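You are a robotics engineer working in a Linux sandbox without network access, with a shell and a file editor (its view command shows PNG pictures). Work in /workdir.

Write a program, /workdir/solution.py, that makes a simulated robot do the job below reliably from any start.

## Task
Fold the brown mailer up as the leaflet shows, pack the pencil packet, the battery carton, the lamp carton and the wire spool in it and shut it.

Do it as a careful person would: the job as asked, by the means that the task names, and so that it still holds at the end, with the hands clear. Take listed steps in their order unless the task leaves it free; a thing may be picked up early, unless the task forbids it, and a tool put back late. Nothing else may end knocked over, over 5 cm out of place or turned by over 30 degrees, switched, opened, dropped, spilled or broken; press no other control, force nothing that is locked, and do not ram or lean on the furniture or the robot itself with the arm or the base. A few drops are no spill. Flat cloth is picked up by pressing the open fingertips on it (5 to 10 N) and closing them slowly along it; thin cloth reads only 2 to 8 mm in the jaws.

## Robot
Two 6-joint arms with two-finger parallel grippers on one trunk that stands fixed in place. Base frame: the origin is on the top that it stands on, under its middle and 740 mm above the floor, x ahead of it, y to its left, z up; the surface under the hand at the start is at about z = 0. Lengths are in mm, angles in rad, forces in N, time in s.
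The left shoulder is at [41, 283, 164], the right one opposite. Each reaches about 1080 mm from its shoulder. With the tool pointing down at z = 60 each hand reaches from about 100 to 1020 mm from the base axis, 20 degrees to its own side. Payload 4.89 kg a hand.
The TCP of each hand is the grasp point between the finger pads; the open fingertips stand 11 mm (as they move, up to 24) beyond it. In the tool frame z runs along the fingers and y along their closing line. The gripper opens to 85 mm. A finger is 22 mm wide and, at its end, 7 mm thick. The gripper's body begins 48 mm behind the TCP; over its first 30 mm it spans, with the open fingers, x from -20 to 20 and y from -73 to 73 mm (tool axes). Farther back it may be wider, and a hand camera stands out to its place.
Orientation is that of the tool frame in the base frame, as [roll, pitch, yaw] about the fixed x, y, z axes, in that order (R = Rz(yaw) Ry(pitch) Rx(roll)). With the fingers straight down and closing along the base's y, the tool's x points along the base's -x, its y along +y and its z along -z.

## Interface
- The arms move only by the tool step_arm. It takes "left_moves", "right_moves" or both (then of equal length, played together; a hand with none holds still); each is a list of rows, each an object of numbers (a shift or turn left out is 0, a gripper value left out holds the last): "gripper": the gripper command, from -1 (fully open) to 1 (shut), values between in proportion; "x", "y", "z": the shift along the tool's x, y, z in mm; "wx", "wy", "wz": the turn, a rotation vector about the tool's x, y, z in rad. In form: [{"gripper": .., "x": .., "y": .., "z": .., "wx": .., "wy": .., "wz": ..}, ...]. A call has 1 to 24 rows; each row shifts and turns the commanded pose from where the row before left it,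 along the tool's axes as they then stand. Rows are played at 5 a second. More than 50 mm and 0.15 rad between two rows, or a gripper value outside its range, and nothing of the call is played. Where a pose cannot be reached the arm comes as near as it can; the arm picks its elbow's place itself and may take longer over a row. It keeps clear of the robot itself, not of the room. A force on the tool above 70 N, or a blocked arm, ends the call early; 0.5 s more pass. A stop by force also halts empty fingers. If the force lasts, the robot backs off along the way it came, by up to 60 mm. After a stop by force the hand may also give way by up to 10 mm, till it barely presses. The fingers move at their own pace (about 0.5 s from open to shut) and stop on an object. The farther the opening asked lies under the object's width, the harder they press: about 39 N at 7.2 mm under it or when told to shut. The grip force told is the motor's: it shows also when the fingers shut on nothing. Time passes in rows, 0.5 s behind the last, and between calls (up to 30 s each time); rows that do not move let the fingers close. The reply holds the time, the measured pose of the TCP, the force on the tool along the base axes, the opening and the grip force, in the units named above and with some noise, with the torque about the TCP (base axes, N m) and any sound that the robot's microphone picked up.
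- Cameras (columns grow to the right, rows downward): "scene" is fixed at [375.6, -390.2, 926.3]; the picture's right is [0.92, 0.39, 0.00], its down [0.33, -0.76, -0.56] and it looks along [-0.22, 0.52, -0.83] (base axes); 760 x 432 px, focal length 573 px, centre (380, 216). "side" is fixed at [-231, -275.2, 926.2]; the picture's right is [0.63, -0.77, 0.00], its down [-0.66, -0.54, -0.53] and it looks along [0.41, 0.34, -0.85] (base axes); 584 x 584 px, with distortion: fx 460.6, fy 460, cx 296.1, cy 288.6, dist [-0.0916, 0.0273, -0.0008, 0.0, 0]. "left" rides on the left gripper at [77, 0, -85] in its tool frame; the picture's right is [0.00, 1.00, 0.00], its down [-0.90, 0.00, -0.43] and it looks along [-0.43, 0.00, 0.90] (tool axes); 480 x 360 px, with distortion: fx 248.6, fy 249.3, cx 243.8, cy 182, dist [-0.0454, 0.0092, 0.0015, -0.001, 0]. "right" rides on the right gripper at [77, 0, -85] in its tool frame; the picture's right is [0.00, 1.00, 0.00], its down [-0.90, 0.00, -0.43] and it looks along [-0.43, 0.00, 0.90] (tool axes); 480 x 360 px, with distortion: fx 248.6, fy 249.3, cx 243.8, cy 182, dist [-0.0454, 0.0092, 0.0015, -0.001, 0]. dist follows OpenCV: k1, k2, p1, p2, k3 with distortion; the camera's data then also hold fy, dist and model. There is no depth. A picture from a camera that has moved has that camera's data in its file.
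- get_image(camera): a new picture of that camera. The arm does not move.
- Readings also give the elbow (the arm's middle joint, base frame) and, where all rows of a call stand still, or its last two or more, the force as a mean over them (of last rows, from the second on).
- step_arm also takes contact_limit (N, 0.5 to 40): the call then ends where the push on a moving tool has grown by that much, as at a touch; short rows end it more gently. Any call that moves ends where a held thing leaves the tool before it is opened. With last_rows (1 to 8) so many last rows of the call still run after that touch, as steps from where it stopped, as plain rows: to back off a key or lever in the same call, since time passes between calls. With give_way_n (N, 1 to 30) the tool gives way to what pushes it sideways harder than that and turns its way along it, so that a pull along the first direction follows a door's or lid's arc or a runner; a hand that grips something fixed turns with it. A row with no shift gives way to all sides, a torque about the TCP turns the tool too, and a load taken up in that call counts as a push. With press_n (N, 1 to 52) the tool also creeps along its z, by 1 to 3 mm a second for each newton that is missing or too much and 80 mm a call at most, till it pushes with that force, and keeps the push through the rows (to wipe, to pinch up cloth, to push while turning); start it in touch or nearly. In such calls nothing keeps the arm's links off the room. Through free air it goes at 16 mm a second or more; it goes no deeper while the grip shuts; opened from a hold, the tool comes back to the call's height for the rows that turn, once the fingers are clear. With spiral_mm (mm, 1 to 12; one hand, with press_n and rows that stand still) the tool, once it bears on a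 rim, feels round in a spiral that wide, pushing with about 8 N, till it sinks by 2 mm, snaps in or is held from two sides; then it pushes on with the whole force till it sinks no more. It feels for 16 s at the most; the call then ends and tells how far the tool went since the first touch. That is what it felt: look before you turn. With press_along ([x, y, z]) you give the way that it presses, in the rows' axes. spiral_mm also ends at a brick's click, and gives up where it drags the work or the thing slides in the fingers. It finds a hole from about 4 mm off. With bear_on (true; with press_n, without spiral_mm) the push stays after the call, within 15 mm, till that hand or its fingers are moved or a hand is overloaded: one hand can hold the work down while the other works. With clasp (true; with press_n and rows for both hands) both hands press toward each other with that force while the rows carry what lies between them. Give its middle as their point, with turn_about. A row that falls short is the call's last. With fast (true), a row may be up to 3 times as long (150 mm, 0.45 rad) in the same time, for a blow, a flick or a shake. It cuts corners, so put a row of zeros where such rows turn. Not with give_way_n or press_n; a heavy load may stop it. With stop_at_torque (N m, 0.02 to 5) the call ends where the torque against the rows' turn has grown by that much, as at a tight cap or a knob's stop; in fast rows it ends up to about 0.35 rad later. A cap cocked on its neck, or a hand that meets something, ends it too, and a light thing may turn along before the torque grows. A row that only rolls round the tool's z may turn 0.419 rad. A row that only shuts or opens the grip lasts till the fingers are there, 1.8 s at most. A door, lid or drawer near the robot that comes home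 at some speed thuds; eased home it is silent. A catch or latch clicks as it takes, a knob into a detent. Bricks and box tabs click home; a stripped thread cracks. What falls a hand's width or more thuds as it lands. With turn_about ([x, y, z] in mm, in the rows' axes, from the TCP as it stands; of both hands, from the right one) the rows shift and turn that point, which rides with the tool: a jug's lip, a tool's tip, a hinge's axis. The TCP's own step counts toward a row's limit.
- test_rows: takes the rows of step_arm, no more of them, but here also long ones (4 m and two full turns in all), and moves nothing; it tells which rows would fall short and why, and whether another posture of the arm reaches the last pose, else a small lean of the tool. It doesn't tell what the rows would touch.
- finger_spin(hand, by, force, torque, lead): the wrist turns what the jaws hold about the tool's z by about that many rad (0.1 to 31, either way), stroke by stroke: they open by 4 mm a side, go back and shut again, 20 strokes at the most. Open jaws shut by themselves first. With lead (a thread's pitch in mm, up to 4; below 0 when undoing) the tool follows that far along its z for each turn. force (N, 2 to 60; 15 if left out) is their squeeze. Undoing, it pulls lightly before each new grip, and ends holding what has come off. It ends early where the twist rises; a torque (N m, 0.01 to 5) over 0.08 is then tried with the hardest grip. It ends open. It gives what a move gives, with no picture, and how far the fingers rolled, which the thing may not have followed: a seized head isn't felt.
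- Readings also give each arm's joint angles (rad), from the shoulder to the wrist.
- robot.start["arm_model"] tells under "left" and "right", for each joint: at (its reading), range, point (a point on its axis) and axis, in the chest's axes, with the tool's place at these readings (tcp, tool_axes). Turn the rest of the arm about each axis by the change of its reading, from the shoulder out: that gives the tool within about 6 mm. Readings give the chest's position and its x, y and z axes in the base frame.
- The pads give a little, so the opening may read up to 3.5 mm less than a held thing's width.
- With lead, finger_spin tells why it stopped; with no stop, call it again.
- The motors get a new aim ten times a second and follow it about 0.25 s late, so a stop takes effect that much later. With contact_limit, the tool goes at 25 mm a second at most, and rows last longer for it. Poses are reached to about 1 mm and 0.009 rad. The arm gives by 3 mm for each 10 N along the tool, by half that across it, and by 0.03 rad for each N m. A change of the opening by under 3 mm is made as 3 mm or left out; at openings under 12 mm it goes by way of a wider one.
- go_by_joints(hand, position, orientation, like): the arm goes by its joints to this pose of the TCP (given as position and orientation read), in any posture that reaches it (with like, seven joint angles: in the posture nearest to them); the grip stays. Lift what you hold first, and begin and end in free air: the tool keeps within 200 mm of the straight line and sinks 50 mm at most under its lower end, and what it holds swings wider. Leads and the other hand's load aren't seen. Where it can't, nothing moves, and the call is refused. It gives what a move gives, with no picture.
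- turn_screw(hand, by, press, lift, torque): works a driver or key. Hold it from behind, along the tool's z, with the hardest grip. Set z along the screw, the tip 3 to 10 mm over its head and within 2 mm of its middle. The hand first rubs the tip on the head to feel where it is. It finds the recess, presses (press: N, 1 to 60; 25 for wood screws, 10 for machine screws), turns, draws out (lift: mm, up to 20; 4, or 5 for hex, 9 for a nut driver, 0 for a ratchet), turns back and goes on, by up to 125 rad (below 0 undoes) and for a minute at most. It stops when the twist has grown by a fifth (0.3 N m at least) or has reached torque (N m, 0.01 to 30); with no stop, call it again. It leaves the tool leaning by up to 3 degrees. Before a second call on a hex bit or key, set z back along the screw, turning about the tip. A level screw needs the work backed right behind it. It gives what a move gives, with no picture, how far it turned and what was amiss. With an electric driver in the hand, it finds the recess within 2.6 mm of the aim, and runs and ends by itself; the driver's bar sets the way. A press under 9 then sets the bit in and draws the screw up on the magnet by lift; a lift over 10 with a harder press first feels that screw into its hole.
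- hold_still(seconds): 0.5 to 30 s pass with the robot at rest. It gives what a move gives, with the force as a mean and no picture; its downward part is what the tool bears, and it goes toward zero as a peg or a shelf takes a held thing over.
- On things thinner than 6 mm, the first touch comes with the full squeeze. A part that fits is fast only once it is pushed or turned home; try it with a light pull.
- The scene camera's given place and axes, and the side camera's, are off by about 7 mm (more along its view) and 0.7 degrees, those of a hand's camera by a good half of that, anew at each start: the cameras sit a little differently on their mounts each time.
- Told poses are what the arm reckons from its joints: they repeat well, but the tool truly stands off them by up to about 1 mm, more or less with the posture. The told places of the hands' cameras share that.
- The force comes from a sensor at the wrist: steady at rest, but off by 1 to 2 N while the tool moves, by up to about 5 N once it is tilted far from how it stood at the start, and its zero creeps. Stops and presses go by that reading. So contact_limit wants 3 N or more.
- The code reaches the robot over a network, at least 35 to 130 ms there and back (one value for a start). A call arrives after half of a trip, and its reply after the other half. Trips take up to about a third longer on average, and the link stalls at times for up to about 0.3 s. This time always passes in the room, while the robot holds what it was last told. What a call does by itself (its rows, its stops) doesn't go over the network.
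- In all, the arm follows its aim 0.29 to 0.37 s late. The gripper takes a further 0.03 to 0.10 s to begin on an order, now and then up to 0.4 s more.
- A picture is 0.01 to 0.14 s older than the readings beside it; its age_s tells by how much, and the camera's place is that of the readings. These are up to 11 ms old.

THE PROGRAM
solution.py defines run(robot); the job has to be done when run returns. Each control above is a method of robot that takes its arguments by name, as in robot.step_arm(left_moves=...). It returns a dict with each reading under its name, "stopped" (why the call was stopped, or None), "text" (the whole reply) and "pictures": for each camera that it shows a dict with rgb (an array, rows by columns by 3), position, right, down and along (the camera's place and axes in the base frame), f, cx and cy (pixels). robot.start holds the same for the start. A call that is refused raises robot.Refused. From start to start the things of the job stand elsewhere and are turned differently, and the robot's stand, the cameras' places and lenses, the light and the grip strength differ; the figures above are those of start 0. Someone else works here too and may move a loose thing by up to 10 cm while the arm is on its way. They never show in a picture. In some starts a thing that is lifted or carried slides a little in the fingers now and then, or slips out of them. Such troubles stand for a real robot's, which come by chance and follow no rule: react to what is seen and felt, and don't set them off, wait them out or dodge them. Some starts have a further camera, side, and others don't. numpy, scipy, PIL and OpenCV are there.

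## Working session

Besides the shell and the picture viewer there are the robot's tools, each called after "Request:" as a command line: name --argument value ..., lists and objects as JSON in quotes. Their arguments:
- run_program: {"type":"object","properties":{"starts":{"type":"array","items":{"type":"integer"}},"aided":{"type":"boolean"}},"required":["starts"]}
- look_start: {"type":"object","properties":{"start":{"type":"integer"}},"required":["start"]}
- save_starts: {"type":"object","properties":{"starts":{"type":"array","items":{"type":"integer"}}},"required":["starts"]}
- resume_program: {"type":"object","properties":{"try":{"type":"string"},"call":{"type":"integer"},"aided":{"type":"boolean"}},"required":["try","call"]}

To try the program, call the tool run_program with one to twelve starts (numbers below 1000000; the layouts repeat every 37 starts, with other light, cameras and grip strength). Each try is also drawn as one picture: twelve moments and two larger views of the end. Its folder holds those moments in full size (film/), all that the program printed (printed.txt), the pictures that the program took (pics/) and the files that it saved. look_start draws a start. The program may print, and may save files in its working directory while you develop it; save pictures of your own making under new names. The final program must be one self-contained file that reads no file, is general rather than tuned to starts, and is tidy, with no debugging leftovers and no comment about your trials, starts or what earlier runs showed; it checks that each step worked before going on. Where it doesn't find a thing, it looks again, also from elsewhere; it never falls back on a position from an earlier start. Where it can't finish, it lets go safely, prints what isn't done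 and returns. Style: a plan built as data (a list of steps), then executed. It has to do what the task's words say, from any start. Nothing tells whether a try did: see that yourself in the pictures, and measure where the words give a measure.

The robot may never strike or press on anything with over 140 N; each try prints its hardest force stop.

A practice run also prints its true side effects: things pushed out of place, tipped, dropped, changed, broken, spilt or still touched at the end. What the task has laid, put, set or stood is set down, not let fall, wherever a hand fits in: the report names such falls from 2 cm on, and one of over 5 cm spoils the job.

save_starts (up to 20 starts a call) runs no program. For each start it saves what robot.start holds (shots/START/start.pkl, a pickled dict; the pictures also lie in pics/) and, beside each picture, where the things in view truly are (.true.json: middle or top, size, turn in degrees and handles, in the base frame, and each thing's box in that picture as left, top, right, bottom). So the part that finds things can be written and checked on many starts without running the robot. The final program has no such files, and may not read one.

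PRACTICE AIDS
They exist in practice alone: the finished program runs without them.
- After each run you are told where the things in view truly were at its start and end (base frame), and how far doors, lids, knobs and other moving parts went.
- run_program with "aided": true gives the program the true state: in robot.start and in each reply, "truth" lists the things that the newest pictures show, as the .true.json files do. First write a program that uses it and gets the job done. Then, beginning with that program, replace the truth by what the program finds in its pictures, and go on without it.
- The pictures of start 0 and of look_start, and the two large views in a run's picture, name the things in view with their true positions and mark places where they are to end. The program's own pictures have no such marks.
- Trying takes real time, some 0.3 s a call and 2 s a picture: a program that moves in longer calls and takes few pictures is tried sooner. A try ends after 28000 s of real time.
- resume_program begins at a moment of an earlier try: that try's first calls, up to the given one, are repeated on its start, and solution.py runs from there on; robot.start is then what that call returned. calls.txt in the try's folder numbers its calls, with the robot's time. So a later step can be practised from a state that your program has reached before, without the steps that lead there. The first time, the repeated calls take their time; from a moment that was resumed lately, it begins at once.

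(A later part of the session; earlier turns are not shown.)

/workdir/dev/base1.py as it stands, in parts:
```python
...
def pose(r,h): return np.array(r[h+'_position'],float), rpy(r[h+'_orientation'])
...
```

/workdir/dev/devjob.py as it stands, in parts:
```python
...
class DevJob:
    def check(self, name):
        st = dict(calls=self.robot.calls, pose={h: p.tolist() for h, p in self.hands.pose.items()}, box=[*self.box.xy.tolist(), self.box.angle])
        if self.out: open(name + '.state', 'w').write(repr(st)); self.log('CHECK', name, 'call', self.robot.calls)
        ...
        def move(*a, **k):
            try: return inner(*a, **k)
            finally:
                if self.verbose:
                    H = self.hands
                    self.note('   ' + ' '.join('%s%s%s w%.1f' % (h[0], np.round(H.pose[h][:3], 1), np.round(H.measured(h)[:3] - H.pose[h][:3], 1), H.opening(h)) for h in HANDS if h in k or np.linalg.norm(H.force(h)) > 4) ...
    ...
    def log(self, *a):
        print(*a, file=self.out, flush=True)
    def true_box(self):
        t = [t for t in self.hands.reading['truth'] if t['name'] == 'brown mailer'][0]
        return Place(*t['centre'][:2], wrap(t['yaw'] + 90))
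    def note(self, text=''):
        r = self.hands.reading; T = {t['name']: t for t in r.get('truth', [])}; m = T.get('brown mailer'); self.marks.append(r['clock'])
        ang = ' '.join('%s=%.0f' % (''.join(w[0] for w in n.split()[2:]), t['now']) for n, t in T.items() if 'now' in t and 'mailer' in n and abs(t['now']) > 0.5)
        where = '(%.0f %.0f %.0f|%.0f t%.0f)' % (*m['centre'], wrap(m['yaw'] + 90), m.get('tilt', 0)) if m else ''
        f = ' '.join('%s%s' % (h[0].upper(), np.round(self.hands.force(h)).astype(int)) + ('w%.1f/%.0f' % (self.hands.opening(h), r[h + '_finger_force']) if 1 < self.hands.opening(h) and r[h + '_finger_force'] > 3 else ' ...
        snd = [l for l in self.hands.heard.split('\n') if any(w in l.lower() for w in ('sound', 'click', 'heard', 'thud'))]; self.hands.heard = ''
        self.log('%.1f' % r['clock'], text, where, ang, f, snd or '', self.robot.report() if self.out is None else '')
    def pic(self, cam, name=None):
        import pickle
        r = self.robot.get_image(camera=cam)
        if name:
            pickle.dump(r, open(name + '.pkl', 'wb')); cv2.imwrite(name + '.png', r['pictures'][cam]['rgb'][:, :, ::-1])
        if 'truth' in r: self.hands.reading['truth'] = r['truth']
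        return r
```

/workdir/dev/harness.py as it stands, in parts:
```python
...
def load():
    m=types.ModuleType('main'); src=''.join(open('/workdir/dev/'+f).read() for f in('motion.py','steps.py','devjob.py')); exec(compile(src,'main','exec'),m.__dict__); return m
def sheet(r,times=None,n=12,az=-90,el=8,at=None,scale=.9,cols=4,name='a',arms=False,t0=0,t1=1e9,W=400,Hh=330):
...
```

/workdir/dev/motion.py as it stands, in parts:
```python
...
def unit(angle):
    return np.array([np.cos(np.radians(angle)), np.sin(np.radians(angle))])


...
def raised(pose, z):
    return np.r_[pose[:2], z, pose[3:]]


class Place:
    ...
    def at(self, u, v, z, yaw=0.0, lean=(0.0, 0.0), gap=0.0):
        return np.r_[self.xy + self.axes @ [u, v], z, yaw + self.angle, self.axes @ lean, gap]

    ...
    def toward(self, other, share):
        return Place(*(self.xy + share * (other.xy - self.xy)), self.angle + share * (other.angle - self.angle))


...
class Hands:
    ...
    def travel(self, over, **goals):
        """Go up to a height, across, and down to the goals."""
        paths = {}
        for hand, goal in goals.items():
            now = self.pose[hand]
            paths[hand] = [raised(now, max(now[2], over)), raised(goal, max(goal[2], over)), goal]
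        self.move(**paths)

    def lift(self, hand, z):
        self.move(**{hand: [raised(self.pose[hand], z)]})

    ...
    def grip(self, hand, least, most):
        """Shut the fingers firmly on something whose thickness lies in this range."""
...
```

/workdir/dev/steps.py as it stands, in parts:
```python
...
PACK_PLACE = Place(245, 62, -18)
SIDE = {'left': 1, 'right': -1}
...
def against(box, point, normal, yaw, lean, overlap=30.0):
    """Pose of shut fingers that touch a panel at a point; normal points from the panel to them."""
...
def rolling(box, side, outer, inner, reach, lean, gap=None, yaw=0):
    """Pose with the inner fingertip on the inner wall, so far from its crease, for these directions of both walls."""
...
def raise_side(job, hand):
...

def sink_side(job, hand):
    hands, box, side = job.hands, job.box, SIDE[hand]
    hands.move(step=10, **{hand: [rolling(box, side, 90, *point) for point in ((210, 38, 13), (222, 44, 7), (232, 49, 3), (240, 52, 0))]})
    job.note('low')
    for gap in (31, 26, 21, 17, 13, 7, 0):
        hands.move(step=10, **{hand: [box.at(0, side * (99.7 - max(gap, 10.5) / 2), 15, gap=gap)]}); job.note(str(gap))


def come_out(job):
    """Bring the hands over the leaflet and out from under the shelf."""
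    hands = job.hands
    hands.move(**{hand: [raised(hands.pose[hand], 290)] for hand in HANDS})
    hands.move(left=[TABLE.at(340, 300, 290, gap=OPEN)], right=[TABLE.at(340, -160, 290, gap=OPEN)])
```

```bash
cd /workdir; dev/L
```

```text
313.0 low (260 195 2|-14 t0) rwt=99 riw=51 row=90 rfe=90 rbe=90 lbe=79 lfe=80 L[0 1 5] R[0 1 2]  
314.2 31 (260 195 2|-14 t0) riw=57 row=90 rwt=99 rfe=90 rbe=90 lbe=79 lfe=80 L[1 1 5] R[0 0 1]  
315.2 26 (260 194 2|-14 t0) riw=62 row=90 rwt=98 rfe=90 rbe=90 lbe=78 lfe=79 L[0 0 6] R[1 2 0]w26.7/4  
316.9 21 (259 193 2|-14 t0) riw=75 row=89 rwt=89 rfe=90 rbe=90 lbe=76 lfe=77 low=1 L[0 0 6] R[1 3 2]w23.1/8  
318.6 17 (260 194 2|-14 t0) riw=92 row=89 rwt=78 rbe=90 rfe=89 lfe=76 lbe=74 L[0 0 1] R[2 1 3]w18.3/6  
320.3 13 (260 193 2|-14 t0) riw=103 row=90 rwt=72 rbe=90 rfe=90 lfe=75 lbe=74 L[0 0 1] R[0 0 4]w14.4/5  
321.9 7 (261 194 2|-14 t0) riw=106 row=90 rwt=74 rbe=90 rfe=90 lfe=75 lbe=74 L[0 0 1] R[1 0 2]w9.3/14  
327.7 0 (260 194 2|-14 t0) riw=106 row=90 rwt=74 rbe=90 rfe=90 lfe=75 lbe=74 L[0 0 1] R[1 0 2]w9.3/14  
CHECK rolled call 137
328.9 open (260 193 2|-14 t0) riw=104 row=90 rwt=75 rbe=90 rfe=90 lfe=75 lbe=74 L[0 0 1] R[1 0 0]  
[]
```

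```bash
cd /workdir/dev; ./mk 050 rolled <<'E'
job.pic('side'); job.pic('right'); job.verbose=40
p=hands.pose['right'].copy(); box=job.box
hands.move(step=4,right=[np.r_[p[:6],22]]); hands.lift('left',100)
hands.lift('right',85); job.pic('right','r0')
hands.move(right=[box.at(0,-92,85),box.at(0,-92,76)])
for z in (70,68,66,64,62,60,58):
    hands.move(step=3,right=[box.at(0,-92,z)]); job.log([l for l in hands.reading['text'].split('\n') if not l.startswith(('left','right','chest','clock'))])
hands.move(right=[box.at(0,-92,85),box.at(40,-40,120,gap=60)])
job.pic('right','r1'); job.pic('side'); job.note(); job.check('clicked')
E
```

```text
(no output)
```

Request:
resume_program --try "050_start2" --call 137 --aided true

```text
start 2: the program ran to its end; ended at 342 s after 17 calls; force stops 0; side effects: kit box flap is still touched; picture: runs/051_start2/film.png
truly, at the start (base frame, mm): brown mailer middle [158.0, 210.0, 2.0], turned -99.0 degrees; pencil packet middle [211.0, -168.0, 13.0], turned -87.0 degrees; brown mailer inside top [162.0, 209.0, 3.0], turned -99.0 degrees; battery carton middle [149.0, -156.0, 14.0], turned -95.0 degrees; lamp carton middle [86.0, -178.0, 13.0], turned -84.0 degrees; wire spool middle [21.0, -159.0, 14.0], turned -90.0 degrees; mailer leaflet middle [551.0, 135.0, 133.0], turned -109.0 degrees; brown mailer tuck flap middle [420.0, 169.0, 2.0], turned to -0.0 degrees (shut 90.0, open 0.0); brown mailer lid middle [335.0, 182.0, 2.0], turned to -0.0 degrees (shut 90.0, open 0.0); brown mailer left lid wing middle [353.0, 291.0, 2.0], turned to 0.0 degrees (shut 90.0, open 0.0); brown mailer right lid wing middle [319.0, 73.0, 2.0], turned to 0.0 degrees (shut 90.0, open 0.0); calculator middle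 [620.0, -475.0, 10.0], turned -102.0 degrees; brown mailer back wall middle [248.0, 196.0, 2.0], turned to -0.0 degrees (shut 90.0, open 0.0); brown mailer left back ear middle [265.0, 316.0, 2.0], turned to 0.0 degrees (shut 90.0, open 0.0); brown mailer right back ear middle [227.0, 76.0, 2.0], turned to 0.0 degrees (shut 90.0, open 0.0); orange t-shirt middle [359.0, -441.0, 39.0], its own corners (two of the hem, then the upper outer ends) [[419.0, -417.0, 5.0], [368.0, -464.0, 5.0], [251.0, -430.0, 5.0], [334.0, -402.0, 5.0]], the middle of its top edge [343.0, -419.0, 80.0], 17% lying open
truly, at the end (base frame, mm): brown mailer middle [260.0, 193.0, 2.0], turned -104.0 degrees; pencil packet middle [211.0, -168.0, 13.0], turned -87.0 degrees; brown mailer inside top [264.0, 192.0, 4.0], turned -104.0 degrees; battery carton middle [149.0, -156.0, 14.0], turned -95.0 degrees; lamp carton middle [86.0, -178.0, 13.0], turned -84.0 degrees; wire spool middle [21.0, -159.0, 14.0], turned -90.0 degrees; brown mailer lid middle [336.0, 174.0, 120.0], turned to -11.9 degrees (shut 90.0, open 0.0); brown mailer left lid wing middle [363.0, 281.0, 121.0], turned to 0.3 degrees (shut 90.0, open 0.0); brown mailer right lid wing middle [308.0, 67.0, 121.0], turned to 0.3 degrees (shut 90.0, open 0.0); brown mailer tuck flap middle [350.0, 170.0, 203.0], turned to 14.6 degrees (shut 90.0, open 0.0); brown mailer left front ear middle [252.0, 300.0, 34.0], turned to 74.6 degrees (shut 90.0, open 0.0); brown mailer left back ear middle [320.0, 283.0, 33.0], turned to 73.9 degrees (shut 90.0, open 0.0); brown mailer right wall top middle [238.0, 100.0, 66.0], turned to 89.5 degrees (shut 90.0, open 0.0); brown mailer back wall middle [319.0, 178.0, 33.0], turned to 87.7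 degrees (shut 90.0, open 0.0); brown mailer right inner wall middle [238.0, 104.0, 35.0], turned to 89.9 degrees (shut 90.0, open 0.0); brown mailer right outer wall middle [237.0, 97.0, 34.0], turned to 89.5 degrees (shut 90.0, open 0.0)
truly, parts that move: brown mailer tuck flap turns from 90 (shut) to 0 (open) degrees: -0 at the start, -0 to 14.6 on the way, 14.6 at the end; brown mailer lid turns from 90 (shut) to 0 (open) degrees: -0 at the start, -11.9 to -0 on the way, -11.9 at the end; brown mailer left lid wing turns from 90 (shut) to 0 (open) degrees: 0 at the start, 0 to 0.3 on the way, 0.3 at the end; brown mailer right lid wing turns from 90 (shut) to 0 (open) degrees: 0 at the start, 0 to 0.3 on the way, 0.3 at the end; brown mailer back wall turns from 90 (shut) to 0 (open) degrees: -0 at the start, -0 to 88.1 on the way, 87.7 at the end; brown mailer left back ear turns from 90 (shut) to 0 (open) degrees: 0 at the start, 0 to 79.1 on the way, 73.9 at the end; brown mailer right back ear turns from 90 (shut) to 0 (open) degrees: 0 at the start, 0 to 90 on the way, 89.5 at the end; brown mailer right wall top turns from 90 (shut) to 0 (open) degrees: 53.1 at the start, 53.1 to 98.9 on the way, 89.5 at the end
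```

```bash
cd /workdir; dev/L; python3 -c "
import cv2,glob,numpy as np
d=sorted(glob.glob('runs/*'))[-1]
a=np.hstack([cv2.imread(d+'/r%d.png'%i) for i in (0,1)]); a=cv2.resize(a,None,fx=1.3,fy=1.3,interpolation=cv2.INTER_CUBIC); a=(255*(a/255.)**0.7).astype('uint8'); cv2.imwrite('tmp/a.png',a)"
```

```text
329.1    r[236.1 101.1  15. ][-0.2  1.1 -0.4] w21.6  (260 193 2|-14 t0) riw=104 row=90 rwt=75 rfe=90 lfe=75 lbe=74 bw=88 L[0 0 1] R[1 0 0]  
330.3    l[282.2 285.9 100. ][-0.3  0.3 -1.3] w12.9  (260 193 2|-14 t0) riw=104 row=90 rwt=75 rfe=90 lfe=75 lbe=74 bw=88 fw=83 L[0 1 0] R[1 0 0]  
331.5    r[236.1 101.1  85. ][-0.2  1.  -0.3] w21.6  (260 193 2|-14 t0) rwt=75 riw=104 row=90 rfe=90 lfe=75 lbe=74 l=-12 L[0 1 0] R[0 0 0]  
332.8    r[236.7 103.4  76. ][-0.1  0.8 -0.3] w0.0  (260 193 2|-14 t0) rwt=75 riw=104 row=90 rfe=90 lfe=75 lbe=74 l=-12 L[0 1 0] R[ 0 -1  0]  
334.0    r[236.7 103.4  70. ][-0.2  1.  -0. ] w0.0  (260 193 2|-14 t0) rwt=75 riw=104 row=90 rfe=90 lfe=75 lbe=74 l=-12 bw=88 L[0 1 0] R[1 0 0]  
[]
335.0    r[236.7 103.4  68. ][-0.2  1.1 -0.3] w0.0  (260 193 2|-14 t0) rwt=75 riw=104 row=90 rfe=90 lfe=75 lbe=74 l=-12 bw=88 L[0 1 0] R[0 0 0]  
[]
336.0    r[236.7 103.4  66. ][-0.   1.4  1.2] w0.0  (260 193 2|-14 t0) rwt=77 riw=102 row=90 rfe=90 lfe=75 lbe=74 fw=83 bw=83 L[0 1 0] R[ 0 -1  4]  
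[]
337.0    r[236.7 103.4  64. ][-0.   1.5  2.8] w0.0  (260 193 2|-14 t0) rwt=79 riw=100 row=90 rfe=90 lfe=75 lbe=74 fw=83 bw=83 L[0 1 0] R[ 0 -2  6]  
[]
338.0    r[236.7 103.4  62. ][0.5 1.9 4.6] w0.0  (260 193 2|-14 t0) rwt=80 riw=99 row=90 rfe=90 lfe=75 lbe=74 l=-12 fw=86 L[0 1 0] R[-1 -1 11] ['heard: click, click'] 
['heard: click, click']
339.0    r[236.7 103.4  60. ][0.4 1.9 6.4] w0.0  (260 193 2|-14 t0) rwt=82 riw=97 row=90 rfe=90 lfe=75 lbe=74 l=-12 fw=88 L[0 1 0] R[ 0  0 14]  
[]
339.9    r[236.7 103.4  58. ][0.5 2.2 7.7] w0.0  (260 193 2|-14 t0) rwt=90 riw=90 row=90 rfe=90 lfe=75 lbe=74 l=-12 fw=88 L[0 1 0] R[-1  0 18]  
[]
341.3    r[288.1 144.2 120. ][-0.3  0.4 -0.1] w60.0  (260 193 2|-14 t1) l=-12 tf=15 lfe=75 lbe=74 rwt=90 bw=88 riw=90 row=90 L[0 1 0] R[0 0 0]  
341.3  (260 193 2|-14 t1) l=-12 tf=15 lfe=75 lbe=74 rwt=90 bw=88 riw=90 row=90 L[0 1 0] R[0 0 0]  
CHECK clicked call 154
```

View /workdir/tmp/a.png

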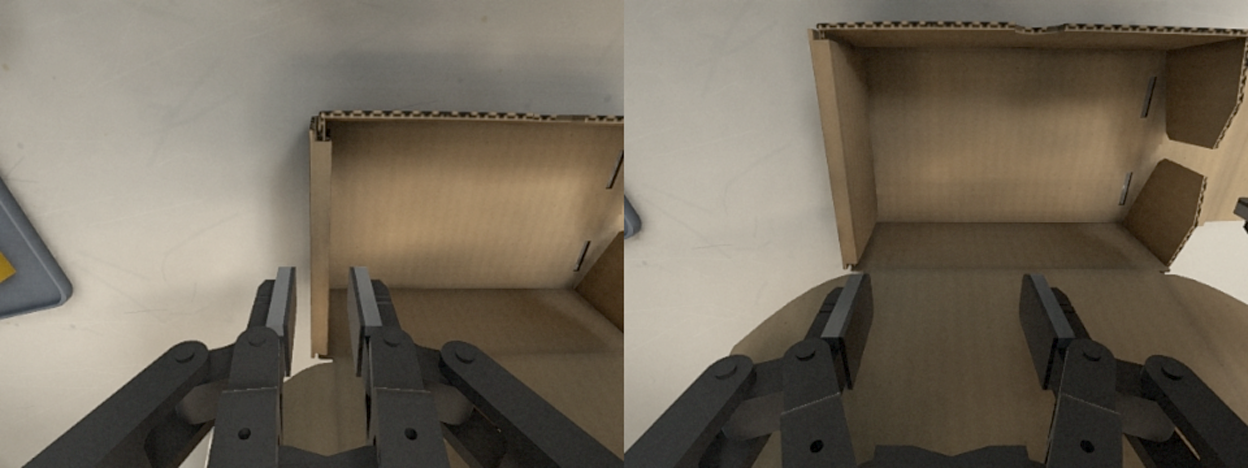

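```bash
cd /workdir/dev; python3 - <<'E'
s=open('steps.py').read()
a=s.index("def sink_side"); b=s.index("def come_out")
s=s[:a]+'''def sink_side(job, hand):
    """Swing the inner wall down and squeeze it near the floor, so that its tabs slide to their slots."""
    hands, box, side = job.hands, job.box, SIDE[hand]
    hands.move(step=10, **{hand: [rolling(box, side, 90, *point) for point in ((210, 38, 13), (222, 44, 7), (232, 49, 3), (240, 52, 0))]})
    job.note('low')
    for gap in (31, 26, 21, 17, 13, 6):
        hands.move(step=10, **{hand: [box.at(0, side * (99.7 - max(gap, 10.5) / 2), 15, gap=gap)]}); job.note(str(gap))


def click_side(job, hand):
    hands, box, side = job.hands, job.box, SIDE[hand]
    hands.move(**{hand: [box.at(0, side * 94.5, 15, gap=24)]})
    hands.move(**{hand: [box.at(0, side * 94.5, 80, gap=24), box.at(0, side * 92, 80), box.at(0, side * 92, 72)]})
    hands.move(step=3, **{hand: [box.at(0, side * 92, 55)]})
    job.note('pressed')
    hands.lift(hand, 80)


def carry_box(job):
    hands, box = job.hands, job.box
    hands.move(right=[box.at(0, -94.5, 80, gap=36), box.at(0, -94.5, 80, gap=36), box.at(0, -94.5, 32, gap=36)])
    hands.grip('right', 6, 13)
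    job.note('gripped')
    hands.move(step=15, right=[box.toward(PACK_PLACE, share).at(0, -94.5, 32.5) for share in np.linspace(0, 1, 5)])
    job.box = PACK_PLACE
    hands.move(step=3, right=[PACK_PLACE.at(0, -94.5, 25)])
    hands.pressing.add('right')
    job.note('moved')


def flatten_ear(job, end):
    """Press a left ear flat on its upright wall, so that it springs back no farther than square."""
    hands, box = job.hands, job.box

    def finger(angle):
        axes = np.array([[0, 1, 0], [-end, 0, 0]])
        point = (end * 59, 94.5, 24) + 42 * unit(angle) @ axes
        return against(box, point, unit(angle - 90) @ axes, 0, (-18 * end, 4), 0)

    hands.travel(90, left=finger(48))
    hands.move(step=15, left=[finger(angle) for angle in np.linspace(60, 176, 8)])
    job.note('ear pushed')
    hands.move(step=15, left=[finger(angle) for angle in (150, 128, 110, 90, 68)] + [raised(finger(60), 90)])
    job.note('ear left')


'''+s[b:]
open('steps.py','w').write(s)
E
./mk 050 rolled <<'E'
job.pic('side'); job.pic('right'); hands.lift('left',100)
click_side(job,'right'); hands.move(left=[job.box.at(0,110,130,-45)]); carry_box(job); job.check('moved'); job.pic('side'); job.box=job.true_box()
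flatten_ear(job,-1); flatten_ear(job,1); job.check('flat'); job.pic('left')
raise_side(job,'left'); job.check('lraised'); sink_side(job,'left'); click_side(job,'left'); job.check('tray')
E
```

```text
(no output)
```

Request:
resume_program --try "050_start2" --call 137 --aided true

```text
start 2: the program ran to its end; ended at 419 s after 59 calls; force stops 0; side effects: kit box right side is still touched; kit box right inner is still touched; kit box left inner is still touched; picture: runs/052_start2/film.png
truly, at the start (base frame, mm): brown mailer middle [158.0, 210.0, 2.0], turned -99.0 degrees; pencil packet middle [211.0, -168.0, 13.0], turned -87.0 degrees; brown mailer inside top [162.0, 209.0, 3.0], turned -99.0 degrees; battery carton middle [149.0, -156.0, 14.0], turned -95.0 degrees; lamp carton middle [86.0, -178.0, 13.0], turned -84.0 degrees; wire spool middle [21.0, -159.0, 14.0], turned -90.0 degrees; mailer leaflet middle [551.0, 135.0, 133.0], turned -109.0 degrees; brown mailer tuck flap middle [420.0, 169.0, 2.0], turned to -0.0 degrees (shut 90.0, open 0.0); brown mailer lid middle [335.0, 182.0, 2.0], turned to -0.0 degrees (shut 90.0, open 0.0); brown mailer left lid wing middle [353.0, 291.0, 2.0], turned to 0.0 degrees (shut 90.0, open 0.0); brown mailer right lid wing middle [319.0, 73.0, 2.0], turned to 0.0 degrees (shut 90.0, open 0.0); calculator middle [620.0, -475.0, 10.0], turned -102.0 degrees; brown mailer back wall middle [248.0, 196.0, 2.0], turned to -0.0 degrees (shut 90.0, open 0.0); brown mailer left back ear middle [265.0, 316.0, 2.0], turned to 0.0 degrees (shut 90.0, open 0.0); brown mailer right back ear middle [227.0, 76.0, 2.0], turned to 0.0 degrees (shut 90.0, open 0.0); orange t-shirt middle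 [359.0, -441.0, 39.0], its own corners (two of the hem, then the upper outer ends) [[419.0, -417.0, 5.0], [368.0, -464.0, 5.0], [251.0, -430.0, 5.0], [334.0, -402.0, 5.0]], the middle of its top edge [343.0, -419.0, 80.0], 17% lying open
truly, at the end (base frame, mm): brown mailer middle [250.0, 64.0, 2.0], turned -108.0 degrees; pencil packet middle [211.0, -168.0, 13.0], turned -87.0 degrees; brown mailer inside top [254.0, 63.0, 4.0], turned -108.0 degrees; battery carton middle [149.0, -156.0, 14.0], turned -95.0 degrees; lamp carton middle [86.0, -178.0, 13.0], turned -84.0 degrees; wire spool middle [21.0, -159.0, 14.0], turned -90.0 degrees; brown mailer right wall top middle [221.0, -27.0, 66.0], turned to 72.0 degrees (shut 90.0, open 0.0); brown mailer right inner wall middle [222.0, -24.0, 36.0], turned to 108.1 degrees (shut 90.0, open 0.0); brown mailer right outer wall middle [220.0, -30.0, 33.0], turned to 89.9 degrees (shut 90.0, open 0.0); brown mailer left inner wall middle [283.0, 167.0, 71.0], turned to 62.9 degrees (shut 90.0, open 0.0); brown mailer right front ear middle [186.0, -16.0, 35.0], turned to 89.5 degrees (shut 90.0, open 0.0); brown mailer right back ear middle [255.0, -38.0, 35.0], turned to 89.5 degrees (shut 90.0, open 0.0); brown mailer left wall top middle [292.0, 195.0, 56.0], turned to 44.2 degrees (shut 90.0, open 0.0); brown mailer left front ear middle [244.0, 166.0, 36.0], turned to 88.6 degrees (shut 90.0, open 0.0); brown mailer left back ear middle [314.0, 144.0, 36.0], turned to 88.6 degrees (shut 90.0, open 0.0); brown mailer left outer wall middle [286.0, 177.0, 28.0], turned to 50.9 degrees (shut 90.0, open 0.0)
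truly, parts that move: brown mailer tuck flap turns from 90 (shut) to 0 (open) degrees: -0 at the start, -0 to -0 on the way, -0 at the end; brown mailer lid turns from 90 (shut) to 0 (open) degrees: -0 at the start, -11.9 to -0 on the way, -11.9 at the end; brown mailer left lid wing turns from 90 (shut) to 0 (open) degrees: 0 at the start, 0 to 0.3 on the way, 0.3 at the end; brown mailer right lid wing turns from 90 (shut) to 0 (open) degrees: 0 at the start, 0 to 0.3 on the way, 0.3 at the end; brown mailer back wall turns from 90 (shut) to 0 (open) degrees: -0 at the start, -0 to 88.1 on the way, 82.9 at the end; brown mailer left back ear turns from 90 (shut) to 0 (open) degrees: 0 at the start, 0 to 171.3 on the way, 88.6 at the end; brown mailer right back ear turns from 90 (shut) to 0 (open) degrees: 0 at the start, 0 to 89.7 on the way, 89.5 at the end; brown mailer right inner wall turns from 90 (shut) to 0 (open) degrees: 105.7 at the start, 103.9 to 111.2 on the way, 108.1 at the end
```

```bash
cd /workdir; dev/L
```

```text
333.9 pressed (261 196 2|-14 t0) rwt=75 riw=105 row=90 rfe=90 lfe=75 lbe=74 fw=83 bw=83 L[1 0 0] R[ 0 -1  7]w9.6/45  
340.3 gripped (262 193 2|-14 t0) rwt=69 riw=111 row=90 rfe=90 fw=83 bw=83 lfe=75 lbe=74 L[0 1 0] R[1 0 0]w9.3/45  
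345.1 moved (249 63 2|-18 t0) rwt=69 riw=111 row=90 rfe=90 fw=83 bw=83 l=-12 liw=1 lwt=1 L[0 1 0] R[-2 -3 17]w9.3/45  
CHECK moved call 149
350.4 ear pushed (249 64 2|-18 t0) rwt=69 riw=111 row=90 lfe=171 rfe=90 fw=83 lbe=74 bw=83 lwt=1 L[0 1 1] R[-2 -1 15]w9.3/44  
353.8 ear left (249 64 2|-18 t0) rwt=69 riw=111 row=90 rfe=90 lfe=89 lbe=74 fw=83 lwt=1 L[-1  0  1] R[ 0 -1 15]w9.3/44  
358.8 ear pushed (249 64 2|-18 t0) rwt=69 riw=111 row=90 lbe=171 rfe=90 bw=83 lfe=89 l=-12 L[0 1 0] R[-1 -2 17]w9.3/45  
362.2 ear left (249 64 2|-18 t0) rwt=69 riw=111 row=90 rfe=90 lbe=89 lfe=89 fw=83 lwt=1 L[1 1 0] R[ 0 -1 15]w9.3/45  
CHECK flat call 156
377.9 bite 4.2 shift 1.4 (249 64 2|-18 t0) rwt=70 riw=110 row=90 rfe=90 rbe=90 liw=1 lwt=1 fw=83 bw=83 L[1 8 5] R[ 1 -1 14]w9.3/45  
379.7 rubbed (249 63 2|-18 t0) rwt=70 riw=110 row=90 rfe=90 rbe=90 liw=12 lwt=12 fw=83 bw=83 L[3 7 2] R[-2 -4 16]w9.3/46  
381.3 rubbed (249 63 2|-18 t0) rwt=70 riw=110 row=90 rfe=90 rbe=90 liw=28 lwt=15 fw=83 bw=83 L[2 6 3] R[ 0 -4 16]w9.3/45  
381.3 side lifted 1.4 (249 63 2|-18 t0) rwt=70 riw=110 row=90 rfe=90 rbe=90 liw=28 lwt=15 fw=83 bw=83 L[2 6 3] R[ 0 -4 16]w9.3/45  
382.7 (0, 52, 58, 12, 0, 90) (249 63 2|-18 t0) rwt=70 riw=110 row=90 rfe=90 rbe=90 liw=27 lwt=12 low=8 fw=83 bw=83 L[1 2 1] R[ 0 -4 15]w9.3/45  
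383.8 (0, 58, 48, 22, 0, 90) (249 63 2|-18 t0) rwt=70 riw=110 row=90 liw=26 rfe=90 rbe=90 lwt=12 low=12 fw=83 bw=83 L[1 2 1] R[ 0 -4 14]w9.3/45  
385.0 (0, 64, 36, 28, 0, 90) (249 63 2|-18 t0) rwt=70 riw=110 row=90 liw=26 rfe=90 rbe=90 lwt=11 low=14 fw=83 bw=83 L[0 2 1] R[ 0 -3 14]w9.3/45  
386.2 (0, 68, 26, 28, 0, 90) (249 63 2|-18 t0) rwt=70 riw=110 liw=38 row=90 rfe=90 rbe=90 lwt=15 low=5 lbe=89 fw=83 L[-1  3  2] R[ 1 -4 15]w9.3/45  
387.6 (15, 83, 25, 28, 0, 90) (249 63 2|-18 t0) rwt=70 riw=110 liw=31 row=90 rfe=90 rbe=90 lwt=12 low=20 lbe=89 lfe=89 L[2 8 3] R[ 0 -4 14]w9.3/45  
389.0 (30, 98, 24, 28, 0, 90) (249 63 2|-18 t0) rwt=70 liw=24 riw=110 row=90 rfe=90 rbe=90 lwt=7 low=39 lbe=89 lfe=89 L[0 3 1] R[ 0 -3 14]w9.3/45  
391.6 (42, 110, 24, 28, 0, 45) (249 63 2|-18 t0) rwt=70 riw=110 liw=22 row=90 rfe=90 lwt=6 rbe=90 low=52 lfe=89 lbe=88 L[0 1 0] R[ 1 -2 14]w9.3/45  
394.2 (55, 121, 24, 28, 0) (250 63 2|-18 t0) rwt=70 riw=110 liw=21 row=90 rfe=90 lwt=4 rbe=90 low=65 lfe=89 lbe=88 L[-1  1  0] R[ 1 -2 14]w9.3/45  
395.2 (70, 138, 29, 28, 40) (250 63 2|-18 t0) rwt=70 riw=110 row=90 rfe=90 liw=21 lwt=5 rbe=90 low=82 lfe=89 lbe=88 L[0 1 2] R[ 1 -1 13]w9.3/45  
397.2 (82, 154, 33, 28, 42) (249 63 2|-18 t0) rwt=70 riw=110 row=90 lwt=10 liw=28 rfe=90 rbe=90 low=92 lfe=102 lbe=102 L[0 2 2] R[ 1 -1 14]w9.3/44  
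399.2 (90, 170, 33, 27) (249 63 2|-18 t0) rwt=70 riw=110 row=90 lwt=21 liw=35 rfe=90 rbe=90 low=92 lfe=105 lbe=105 L[0 2 5] R[ 0 -1 13]w9.3/45  
400.4 (90, 190, 34, 20) (249 63 2|-18 t0) rwt=70 lwt=52 riw=110 row=90 liw=36 rfe=90 rbe=90 low=92 lfe=101 lbe=101 L[0 1 5] R[ 0 -1 13]w9.3/45  
CHECK lraised call 183
403.1 low (250 63 2|-18 t0) lwt=83 rwt=70 riw=110 row=90 liw=84 low=89 rfe=90 lfe=89 rbe=90 lbe=89 L[-6  4 30]w38.4/28 R[ 1 -1 13]w9.3/45  
405.0 31 (250 63 2|-18 t0) liw=85 rwt=70 low=89 riw=110 row=90 lwt=82 lfe=89 rfe=90 lbe=89 rbe=90 L[-3 -7 14]w46.5/29 R[ 1  0 13]w9.3/45  
406.0 26 (250 64 2|-18 t0) liw=86 rwt=70 low=89 riw=110 row=90 lwt=82 lfe=89 rfe=90 lbe=89 rbe=90 L[ -6 -12  17]w46.5/29 R[ 2  2 12]w9.3/44  
406.9 21 (250 66 2|-18 t0) liw=87 rwt=70 low=89 riw=110 row=90 lwt=81 lfe=89 rfe=90 lbe=89 rbe=90 L[ -4 -16  12]w46.5/29 R[ 4  8 11]w9.3/44  
407.9 17 (251 67 2|-18 t0) liw=88 rwt=70 low=89 riw=110 row=90 lwt=80 lfe=89 rfe=90 lbe=89 rbe=90 L[ -6 -19  11]w46.5/29 R[ 6 11 10]w9.3/44  
408.9 13 (251 68 2|-18 t0) liw=90 rwt=70 low=89 riw=110 row=90 lwt=79 lfe=89 rfe=90 lbe=89 rbe=90 L[ -8 -21  10]w46.5/28 R[ 6 15  8]w9.3/45  
409.9 6 (251 68 2|-18 t0) liw=91 rwt=70 low=89 riw=110 row=90 lwt=78 lfe=89 rfe=90 lbe=89 rbe=90 L[ -8 -23  12]w45.9/28 R[ 6 17  7]w9.3/45  
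418.4 pressed (250 64 2|-18 t0) rwt=72 riw=108 row=90 liw=72 rfe=90 rbe=90 lwt=44 lbe=90 low=57 lfe=90 L[-6  1 30] R[ 0  5 12]w9.3/45  
CHECK tray call 196
```

```bash
cd /workdir; dev/S | tr '\n' ' '; python3 -c "
import cv2,glob,numpy as np
d=sorted(glob.glob('runs/*'))[-1]
f=sorted(glob.glob(d+'/film/*'))
ims=[cv2.imread(x) for x in f[-4:]]; print(ims[0].shape)
a=np.vstack([np.hstack([cv2.resize(i[90:300,230:510],None,fx=2,fy=2,interpolation=cv2.INTER_CUBIC) for i in ims[k:k+2]]) for k in (0,2)]); cv2.imwrite('tmp/a.png',(255*(a/255.)**0.7).astype('uint8'))"
```

```text
00_322s.png 01_322s.png 02_340s.png 03_340s.png 04_359s.png 05_359s.png 06_378s.png 07_378s.png 08_399s.png 09_399s.png 10_419s.png 11_419s.png (400, 640, 3)
```

View /workdir/tmp/a.png

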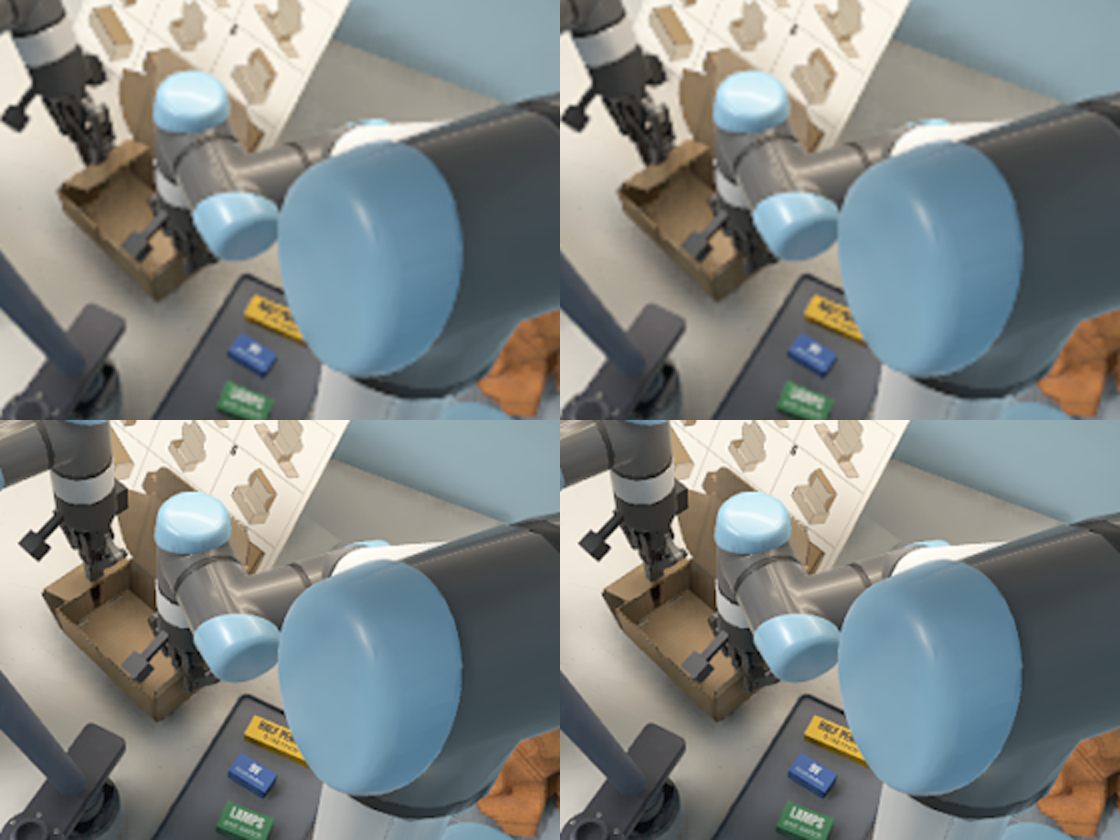

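```bash
cd /workdir/dev; python3 - <<'E'
s=open('steps.py').read()
s=s.replace("""    hands.move(**{hand: [box.at(0, side * 94.5, 80, gap=24), box.at(0, side * 92, 80), box.at(0, side * 92, 72)]})
    hands.move(step=3, **{hand: [box.at(0, side * 92, 55)]})
""","""    hands.lift(hand, 80)
    hands.move(**{hand: [box.at(0, side * 92, 80)]})
    hands.move(step=3, **{hand: [box.at(0, side * 92, 55)]})
""")
s=s.replace("""    hands.move(step=10, **{hand: [rolling(box, side, 90, *point) for point in ((210, 38, 13), (222, 44, 7), (232, 49, 3), (240, 52, 0))]})
    job.note('low')
""","""    for point in ((205, 40, 14), (218, 45, 8), (230, 49, 3), (240, 52, 0)):
        hands.move(step=10, **{hand: [rolling(box, side, 90, *point)]}); job.note(str(point))
""")
s=s.replace("hands.move(right=[box.at(0, -94.5, 80, gap=36), box.at(0, -94.5, 80, gap=36), box.at(0, -94.5, 32, gap=36)])","hands.move(right=[box.at(0, -94.5, 80, gap=36)])\n    hands.move(step=20, right=[box.at(0, -94.5, 32, gap=36)])")
open('steps.py','w').write(s)
E
./mk 050 rolled <<'E'
job.pic('side'); job.pic('right'); hands.lift('left',100)
click_side(job,'right'); hands.move(left=[job.box.at(0,110,130,-45)]); carry_box(job); job.check('moved'); job.pic('side'); job.box=job.true_box()
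flatten_ear(job,-1); flatten_ear(job,1); job.check('flat'); job.pic('left')
raise_side(job,'left'); job.check('lraised'); sink_side(job,'left'); click_side(job,'left'); job.check('tray')
E
```

```text
(no output)
```

Request:
resume_program --try "050_start2" --call 137 --aided true

```text
start 2: the program ran to its end; ended at 424 s after 63 calls; force stops 0; side effects: kit box right side is still touched; kit box right inner is still touched; picture: runs/053_start2/film.png
truly, at the start (base frame, mm): brown mailer middle [158.0, 210.0, 2.0], turned -99.0 degrees; pencil packet middle [211.0, -168.0, 13.0], turned -87.0 degrees; brown mailer inside top [162.0, 209.0, 3.0], turned -99.0 degrees; battery carton middle [149.0, -156.0, 14.0], turned -95.0 degrees; lamp carton middle [86.0, -178.0, 13.0], turned -84.0 degrees; wire spool middle [21.0, -159.0, 14.0], turned -90.0 degrees; mailer leaflet middle [551.0, 135.0, 133.0], turned -109.0 degrees; brown mailer tuck flap middle [420.0, 169.0, 2.0], turned to -0.0 degrees (shut 90.0, open 0.0); brown mailer lid middle [335.0, 182.0, 2.0], turned to -0.0 degrees (shut 90.0, open 0.0); brown mailer left lid wing middle [353.0, 291.0, 2.0], turned to 0.0 degrees (shut 90.0, open 0.0); brown mailer right lid wing middle [319.0, 73.0, 2.0], turned to 0.0 degrees (shut 90.0, open 0.0); calculator middle [620.0, -475.0, 10.0], turned -102.0 degrees; brown mailer back wall middle [248.0, 196.0, 2.0], turned to -0.0 degrees (shut 90.0, open 0.0); brown mailer left back ear middle [265.0, 316.0, 2.0], turned to 0.0 degrees (shut 90.0, open 0.0); brown mailer right back ear middle [227.0, 76.0, 2.0], turned to 0.0 degrees (shut 90.0, open 0.0); orange t-shirt middle [359.0, -441.0, 39.0], its own corners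 (two of the hem, then the upper outer ends) [[419.0, -417.0, 5.0], [368.0, -464.0, 5.0], [251.0, -430.0, 5.0], [334.0, -402.0, 5.0]], the middle of its top edge [343.0, -419.0, 80.0], 17% lying open
truly, at the end (base frame, mm): brown mailer middle [247.0, 63.0, 2.0], turned -108.0 degrees; pencil packet middle [211.0, -168.0, 13.0], turned -87.0 degrees; brown mailer inside top [250.0, 62.0, 3.0], turned -108.0 degrees; battery carton middle [149.0, -156.0, 14.0], turned -95.0 degrees; lamp carton middle [86.0, -178.0, 13.0], turned -84.0 degrees; wire spool middle [21.0, -159.0, 14.0], turned -90.0 degrees; brown mailer right wall top middle [217.0, -27.0, 65.0], turned to 85.1 degrees (shut 90.0, open 0.0); brown mailer right inner wall middle [218.0, -24.0, 34.0], turned to 95.3 degrees (shut 90.0, open 0.0); brown mailer right outer wall middle [216.0, -30.0, 33.0], turned to 89.8 degrees (shut 90.0, open 0.0); brown mailer left wall top middle [276.0, 154.0, 65.0], turned to 93.7 degrees (shut 90.0, open 0.0); brown mailer right front ear middle [185.0, -17.0, 32.0], turned to 89.5 degrees (shut 90.0, open 0.0); brown mailer right back ear middle [249.0, -37.0, 32.0], turned to 89.5 degrees (shut 90.0, open 0.0); brown mailer left inner wall middle [275.0, 150.0, 34.0], turned to 85.6 degrees (shut 90.0, open 0.0); brown mailer left outer wall middle [277.0, 157.0, 34.0], turned to 89.6 degrees (shut 90.0, open 0.0); brown mailer left front ear middle [244.0, 164.0, 33.0], turned to 89.5 degrees (shut 90.0, open 0.0); brown mailer left lid wing middle [350.0, 145.0, 122.0], turned to 0.3 degrees (shut 90.0, open 0.0)
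truly, parts that move: brown mailer tuck flap turns from 90 (shut) to 0 (open) degrees: -0 at the start, -0 to -0 on the way, -0 at the end; brown mailer lid turns from 90 (shut) to 0 (open) degrees: -0 at the start, -11.9 to -0 on the way, -11.9 at the end; brown mailer left lid wing turns from 90 (shut) to 0 (open) degrees: 0 at the start, 0 to 0.3 on the way, 0.3 at the end; brown mailer right lid wing turns from 90 (shut) to 0 (open) degrees: 0 at the start, 0 to 0.3 on the way, 0.3 at the end; brown mailer back wall turns from 90 (shut) to 0 (open) degrees: -0 at the start, -0 to 88.1 on the way, 87.6 at the end; brown mailer left back ear turns from 90 (shut) to 0 (open) degrees: 0 at the start, 0 to 172 on the way, 89.5 at the end; brown mailer right back ear turns from 90 (shut) to 0 (open) degrees: 0 at the start, 0 to 89.8 on the way, 89.5 at the end; brown mailer right inner wall turns from 90 (shut) to 0 (open) degrees: 105.7 at the start, 94.5 to 105.7 on the way, 95.3 at the end
```

```bash
cd /workdir; dev/L | sed -e 's/ rwt=[0-9]*//; s/ riw=90//; s/ row=90//; s/ r[fb]e=90//g'
```

```text
335.1 pressed (260 193 2|-14 t0) riw=96 rfe=91 lfe=75 lbe=74 fw=84 bw=84 L[1 0 0] R[-2 -2 27] ['heard: click, click'] 
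342.3 gripped (260 194 2|-14 t0) riw=96 fw=87 bw=87 lfe=75 lbe=74 L[0 0 0] R[0 0 0]w9.6/44  
347.1 moved (246 64 2|-18 t0) riw=96 fw=87 bw=87 l=-12 L[0 0 1] R[-3 -2 16]w9.6/45  
CHECK moved call 151
352.4 ear pushed (245 65 2|-18 t0) riw=96 lfe=172 fw=87 lbe=74 bw=87 L[2 1 0] R[-1 -2 16]w9.6/44  
355.8 ear left (246 65 2|-18 t0) riw=96 lfe=89 lbe=74 fw=88 bw=87 L[-1  1  1] R[ 0  2 14]w9.6/45  
360.7 ear pushed (247 65 2|-18 t1) riw=96 lbe=172 bw=88 lfe=89 l=-12 L[-1  2  0] R[ 0  0 15]w9.6/45  
364.1 ear left (247 64 2|-18 t0) riw=96 lbe=89 lfe=89 fw=88 bw=88 L[1 0 0] R[-2  0 17]w9.6/45  
CHECK flat call 158
377.7 bite 3.8 shift 0.9 (247 64 2|-18 t0) riw=96 fw=88 bw=88 L[2 8 3] R[ 1 -1 15]w9.6/45  
379.5 rubbed (246 63 2|-18 t0) riw=96 liw=11 lwt=11 fw=88 bw=88 L[2 7 1] R[-2 -2 15]w9.6/45  
381.1 rubbed (246 63 2|-18 t0) riw=96 liw=28 lwt=14 fw=88 bw=88 L[ 2 10  6] R[ 0 -3 16]w9.6/45  
381.1 side lifted 0.9 (246 63 2|-18 t0) riw=96 liw=28 lwt=14 fw=88 bw=88 L[ 2 10  6] R[ 0 -3 16]w9.6/45  
382.5 (0, 52, 58, 12, 0, 90) (246 63 2|-18 t0) riw=96 liw=32 lwt=14 fw=88 bw=88 low=2 L[1 3 2] R[-2 -3 16]w9.6/45  
383.7 (0, 58, 48, 22, 0, 90) (246 63 2|-18 t0) riw=96 liw=31 lwt=10 low=10 fw=88 bw=88 L[0 2 0] R[-1 -3 16]w9.6/45  
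384.9 (0, 64, 36, 28, 0, 90) (246 63 2|-18 t0) riw=96 liw=31 lwt=10 low=11 fw=88 bw=88 L[0 1 0] R[-1 -3 15]w9.6/45  
386.1 (0, 68, 26, 28, 0, 90) (246 63 2|-18 t0) riw=96 liw=40 lwt=13 low=5 lfe=89 fw=88 L[-1  4  3] R[-2 -2 16]w9.6/45  
387.4 (15, 83, 25, 28, 0, 90) (246 63 2|-18 t0) liw=32 riw=96 lwt=11 low=20 lfe=89 lbe=89 L[1 6 1] R[-1 -2 14]w9.6/45  
388.8 (30, 98, 24, 28, 0, 90) (246 63 2|-18 t0) liw=26 riw=96 lwt=7 low=38 lfe=89 lbe=89 L[0 3 1] R[ 0 -3 15]w9.6/45  
391.4 (42, 110, 24, 28, 0, 45) (247 63 2|-18 t0) liw=23 riw=96 lwt=6 low=51 lfe=89 lbe=89 L[0 2 0] R[ 0 -2 14]w9.6/45  
394.0 (55, 121, 24, 28, 0) (247 63 2|-18 t0) liw=22 riw=96 lwt=5 low=65 lfe=89 L[-1  1  1] R[ 0 -2 15]w9.6/45  
395.0 (70, 138, 29, 28, 40) (247 63 2|-18 t0) riw=96 liw=22 lwt=5 low=81 lfe=89 lbe=89 L[0 1 2] R[ 0 -2 14]w9.6/44  
396.4 (82, 154, 33, 28, 42) (247 63 2|-18 t0) riw=96 lwt=11 liw=30 low=90 lfe=90 lbe=90 L[0 3 2] R[ 0 -2 14]w9.6/45  
398.3 (90, 170, 33, 27) (247 63 2|-18 t0) riw=96 lwt=21 liw=36 low=90 lfe=90 lbe=90 L[0 2 6] R[-1 -1 13]w9.6/45  
399.5 (90, 190, 34, 20) (247 63 2|-18 t0) lwt=51 riw=96 liw=38 low=90 lfe=90 lbe=90 L[-1  1  5] R[ 0  0 13]w9.6/44  
CHECK lraised call 183
400.7 (205, 40, 14) (247 63 2|-18 t0) lwt=80 riw=96 liw=34 low=90 lfe=90 lbe=90 L[0 1 5] R[-1 -2 15]w9.6/45  
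401.9 (218, 45, 8) (247 63 2|-18 t0) lwt=98 riw=96 liw=31 low=90 lfe=90 lbe=90 L[0 0 3] R[ 0 -1 14]w9.6/44  
402.9 (230, 49, 3) (247 63 2|-18 t0) lwt=98 riw=96 liw=42 low=89 lfe=90 lbe=90 L[ 1 -1  3] R[ 0 -1 14]w9.6/45  
403.9 (240, 52, 0) (247 63 2|-18 t0) lwt=98 liw=53 riw=96 low=89 lfe=90 lbe=90 L[-1 -1  3] R[ 0 -1 13]w9.6/45  
405.1 31 (247 63 2|-18 t0) liw=59 low=89 riw=96 lwt=98 lfe=89 lbe=89 L[ 0 -1  2] R[ 1 -1 14]w9.6/45  
406.8 26 (247 64 2|-18 t0) liw=63 low=89 riw=96 lwt=98 lfe=89 lbe=89 L[ 0 -4  1] R[ 0  0 14]w9.6/45  
411.1 21 (247 64 2|-18 t0) liw=84 low=89 riw=95 lwt=82 lfe=89 lbe=89 L[0 0 1] R[ 2  2 12]w9.6/45  
412.8 17 (247 64 2|-18 t0) liw=95 low=89 riw=95 lwt=76 lfe=90 lbe=90 L[-1 -2  0]w17.7/7 R[ 1  2 12]w9.6/45  
414.5 13 (247 64 2|-18 t0) liw=104 low=90 riw=95 lwt=71 lfe=90 lbe=90 L[-1 -4  0]w14.4/6 R[ 1  2 13]w9.6/45  
415.5 6 (247 63 2|-18 t0) liw=108 low=90 riw=95 lwt=72 lfe=90 lbe=90 L[-1 -4  0]w9.3/21 R[ 0  0 13]w9.6/45  
422.7 pressed (247 63 2|-18 t0) riw=95 lwt=95 liw=86 low=90 lfe=90 lbe=90 L[-6  1 31] R[ 1  1 12]w9.6/45 ['heard: click, click'] 
CHECK tray call 200
```

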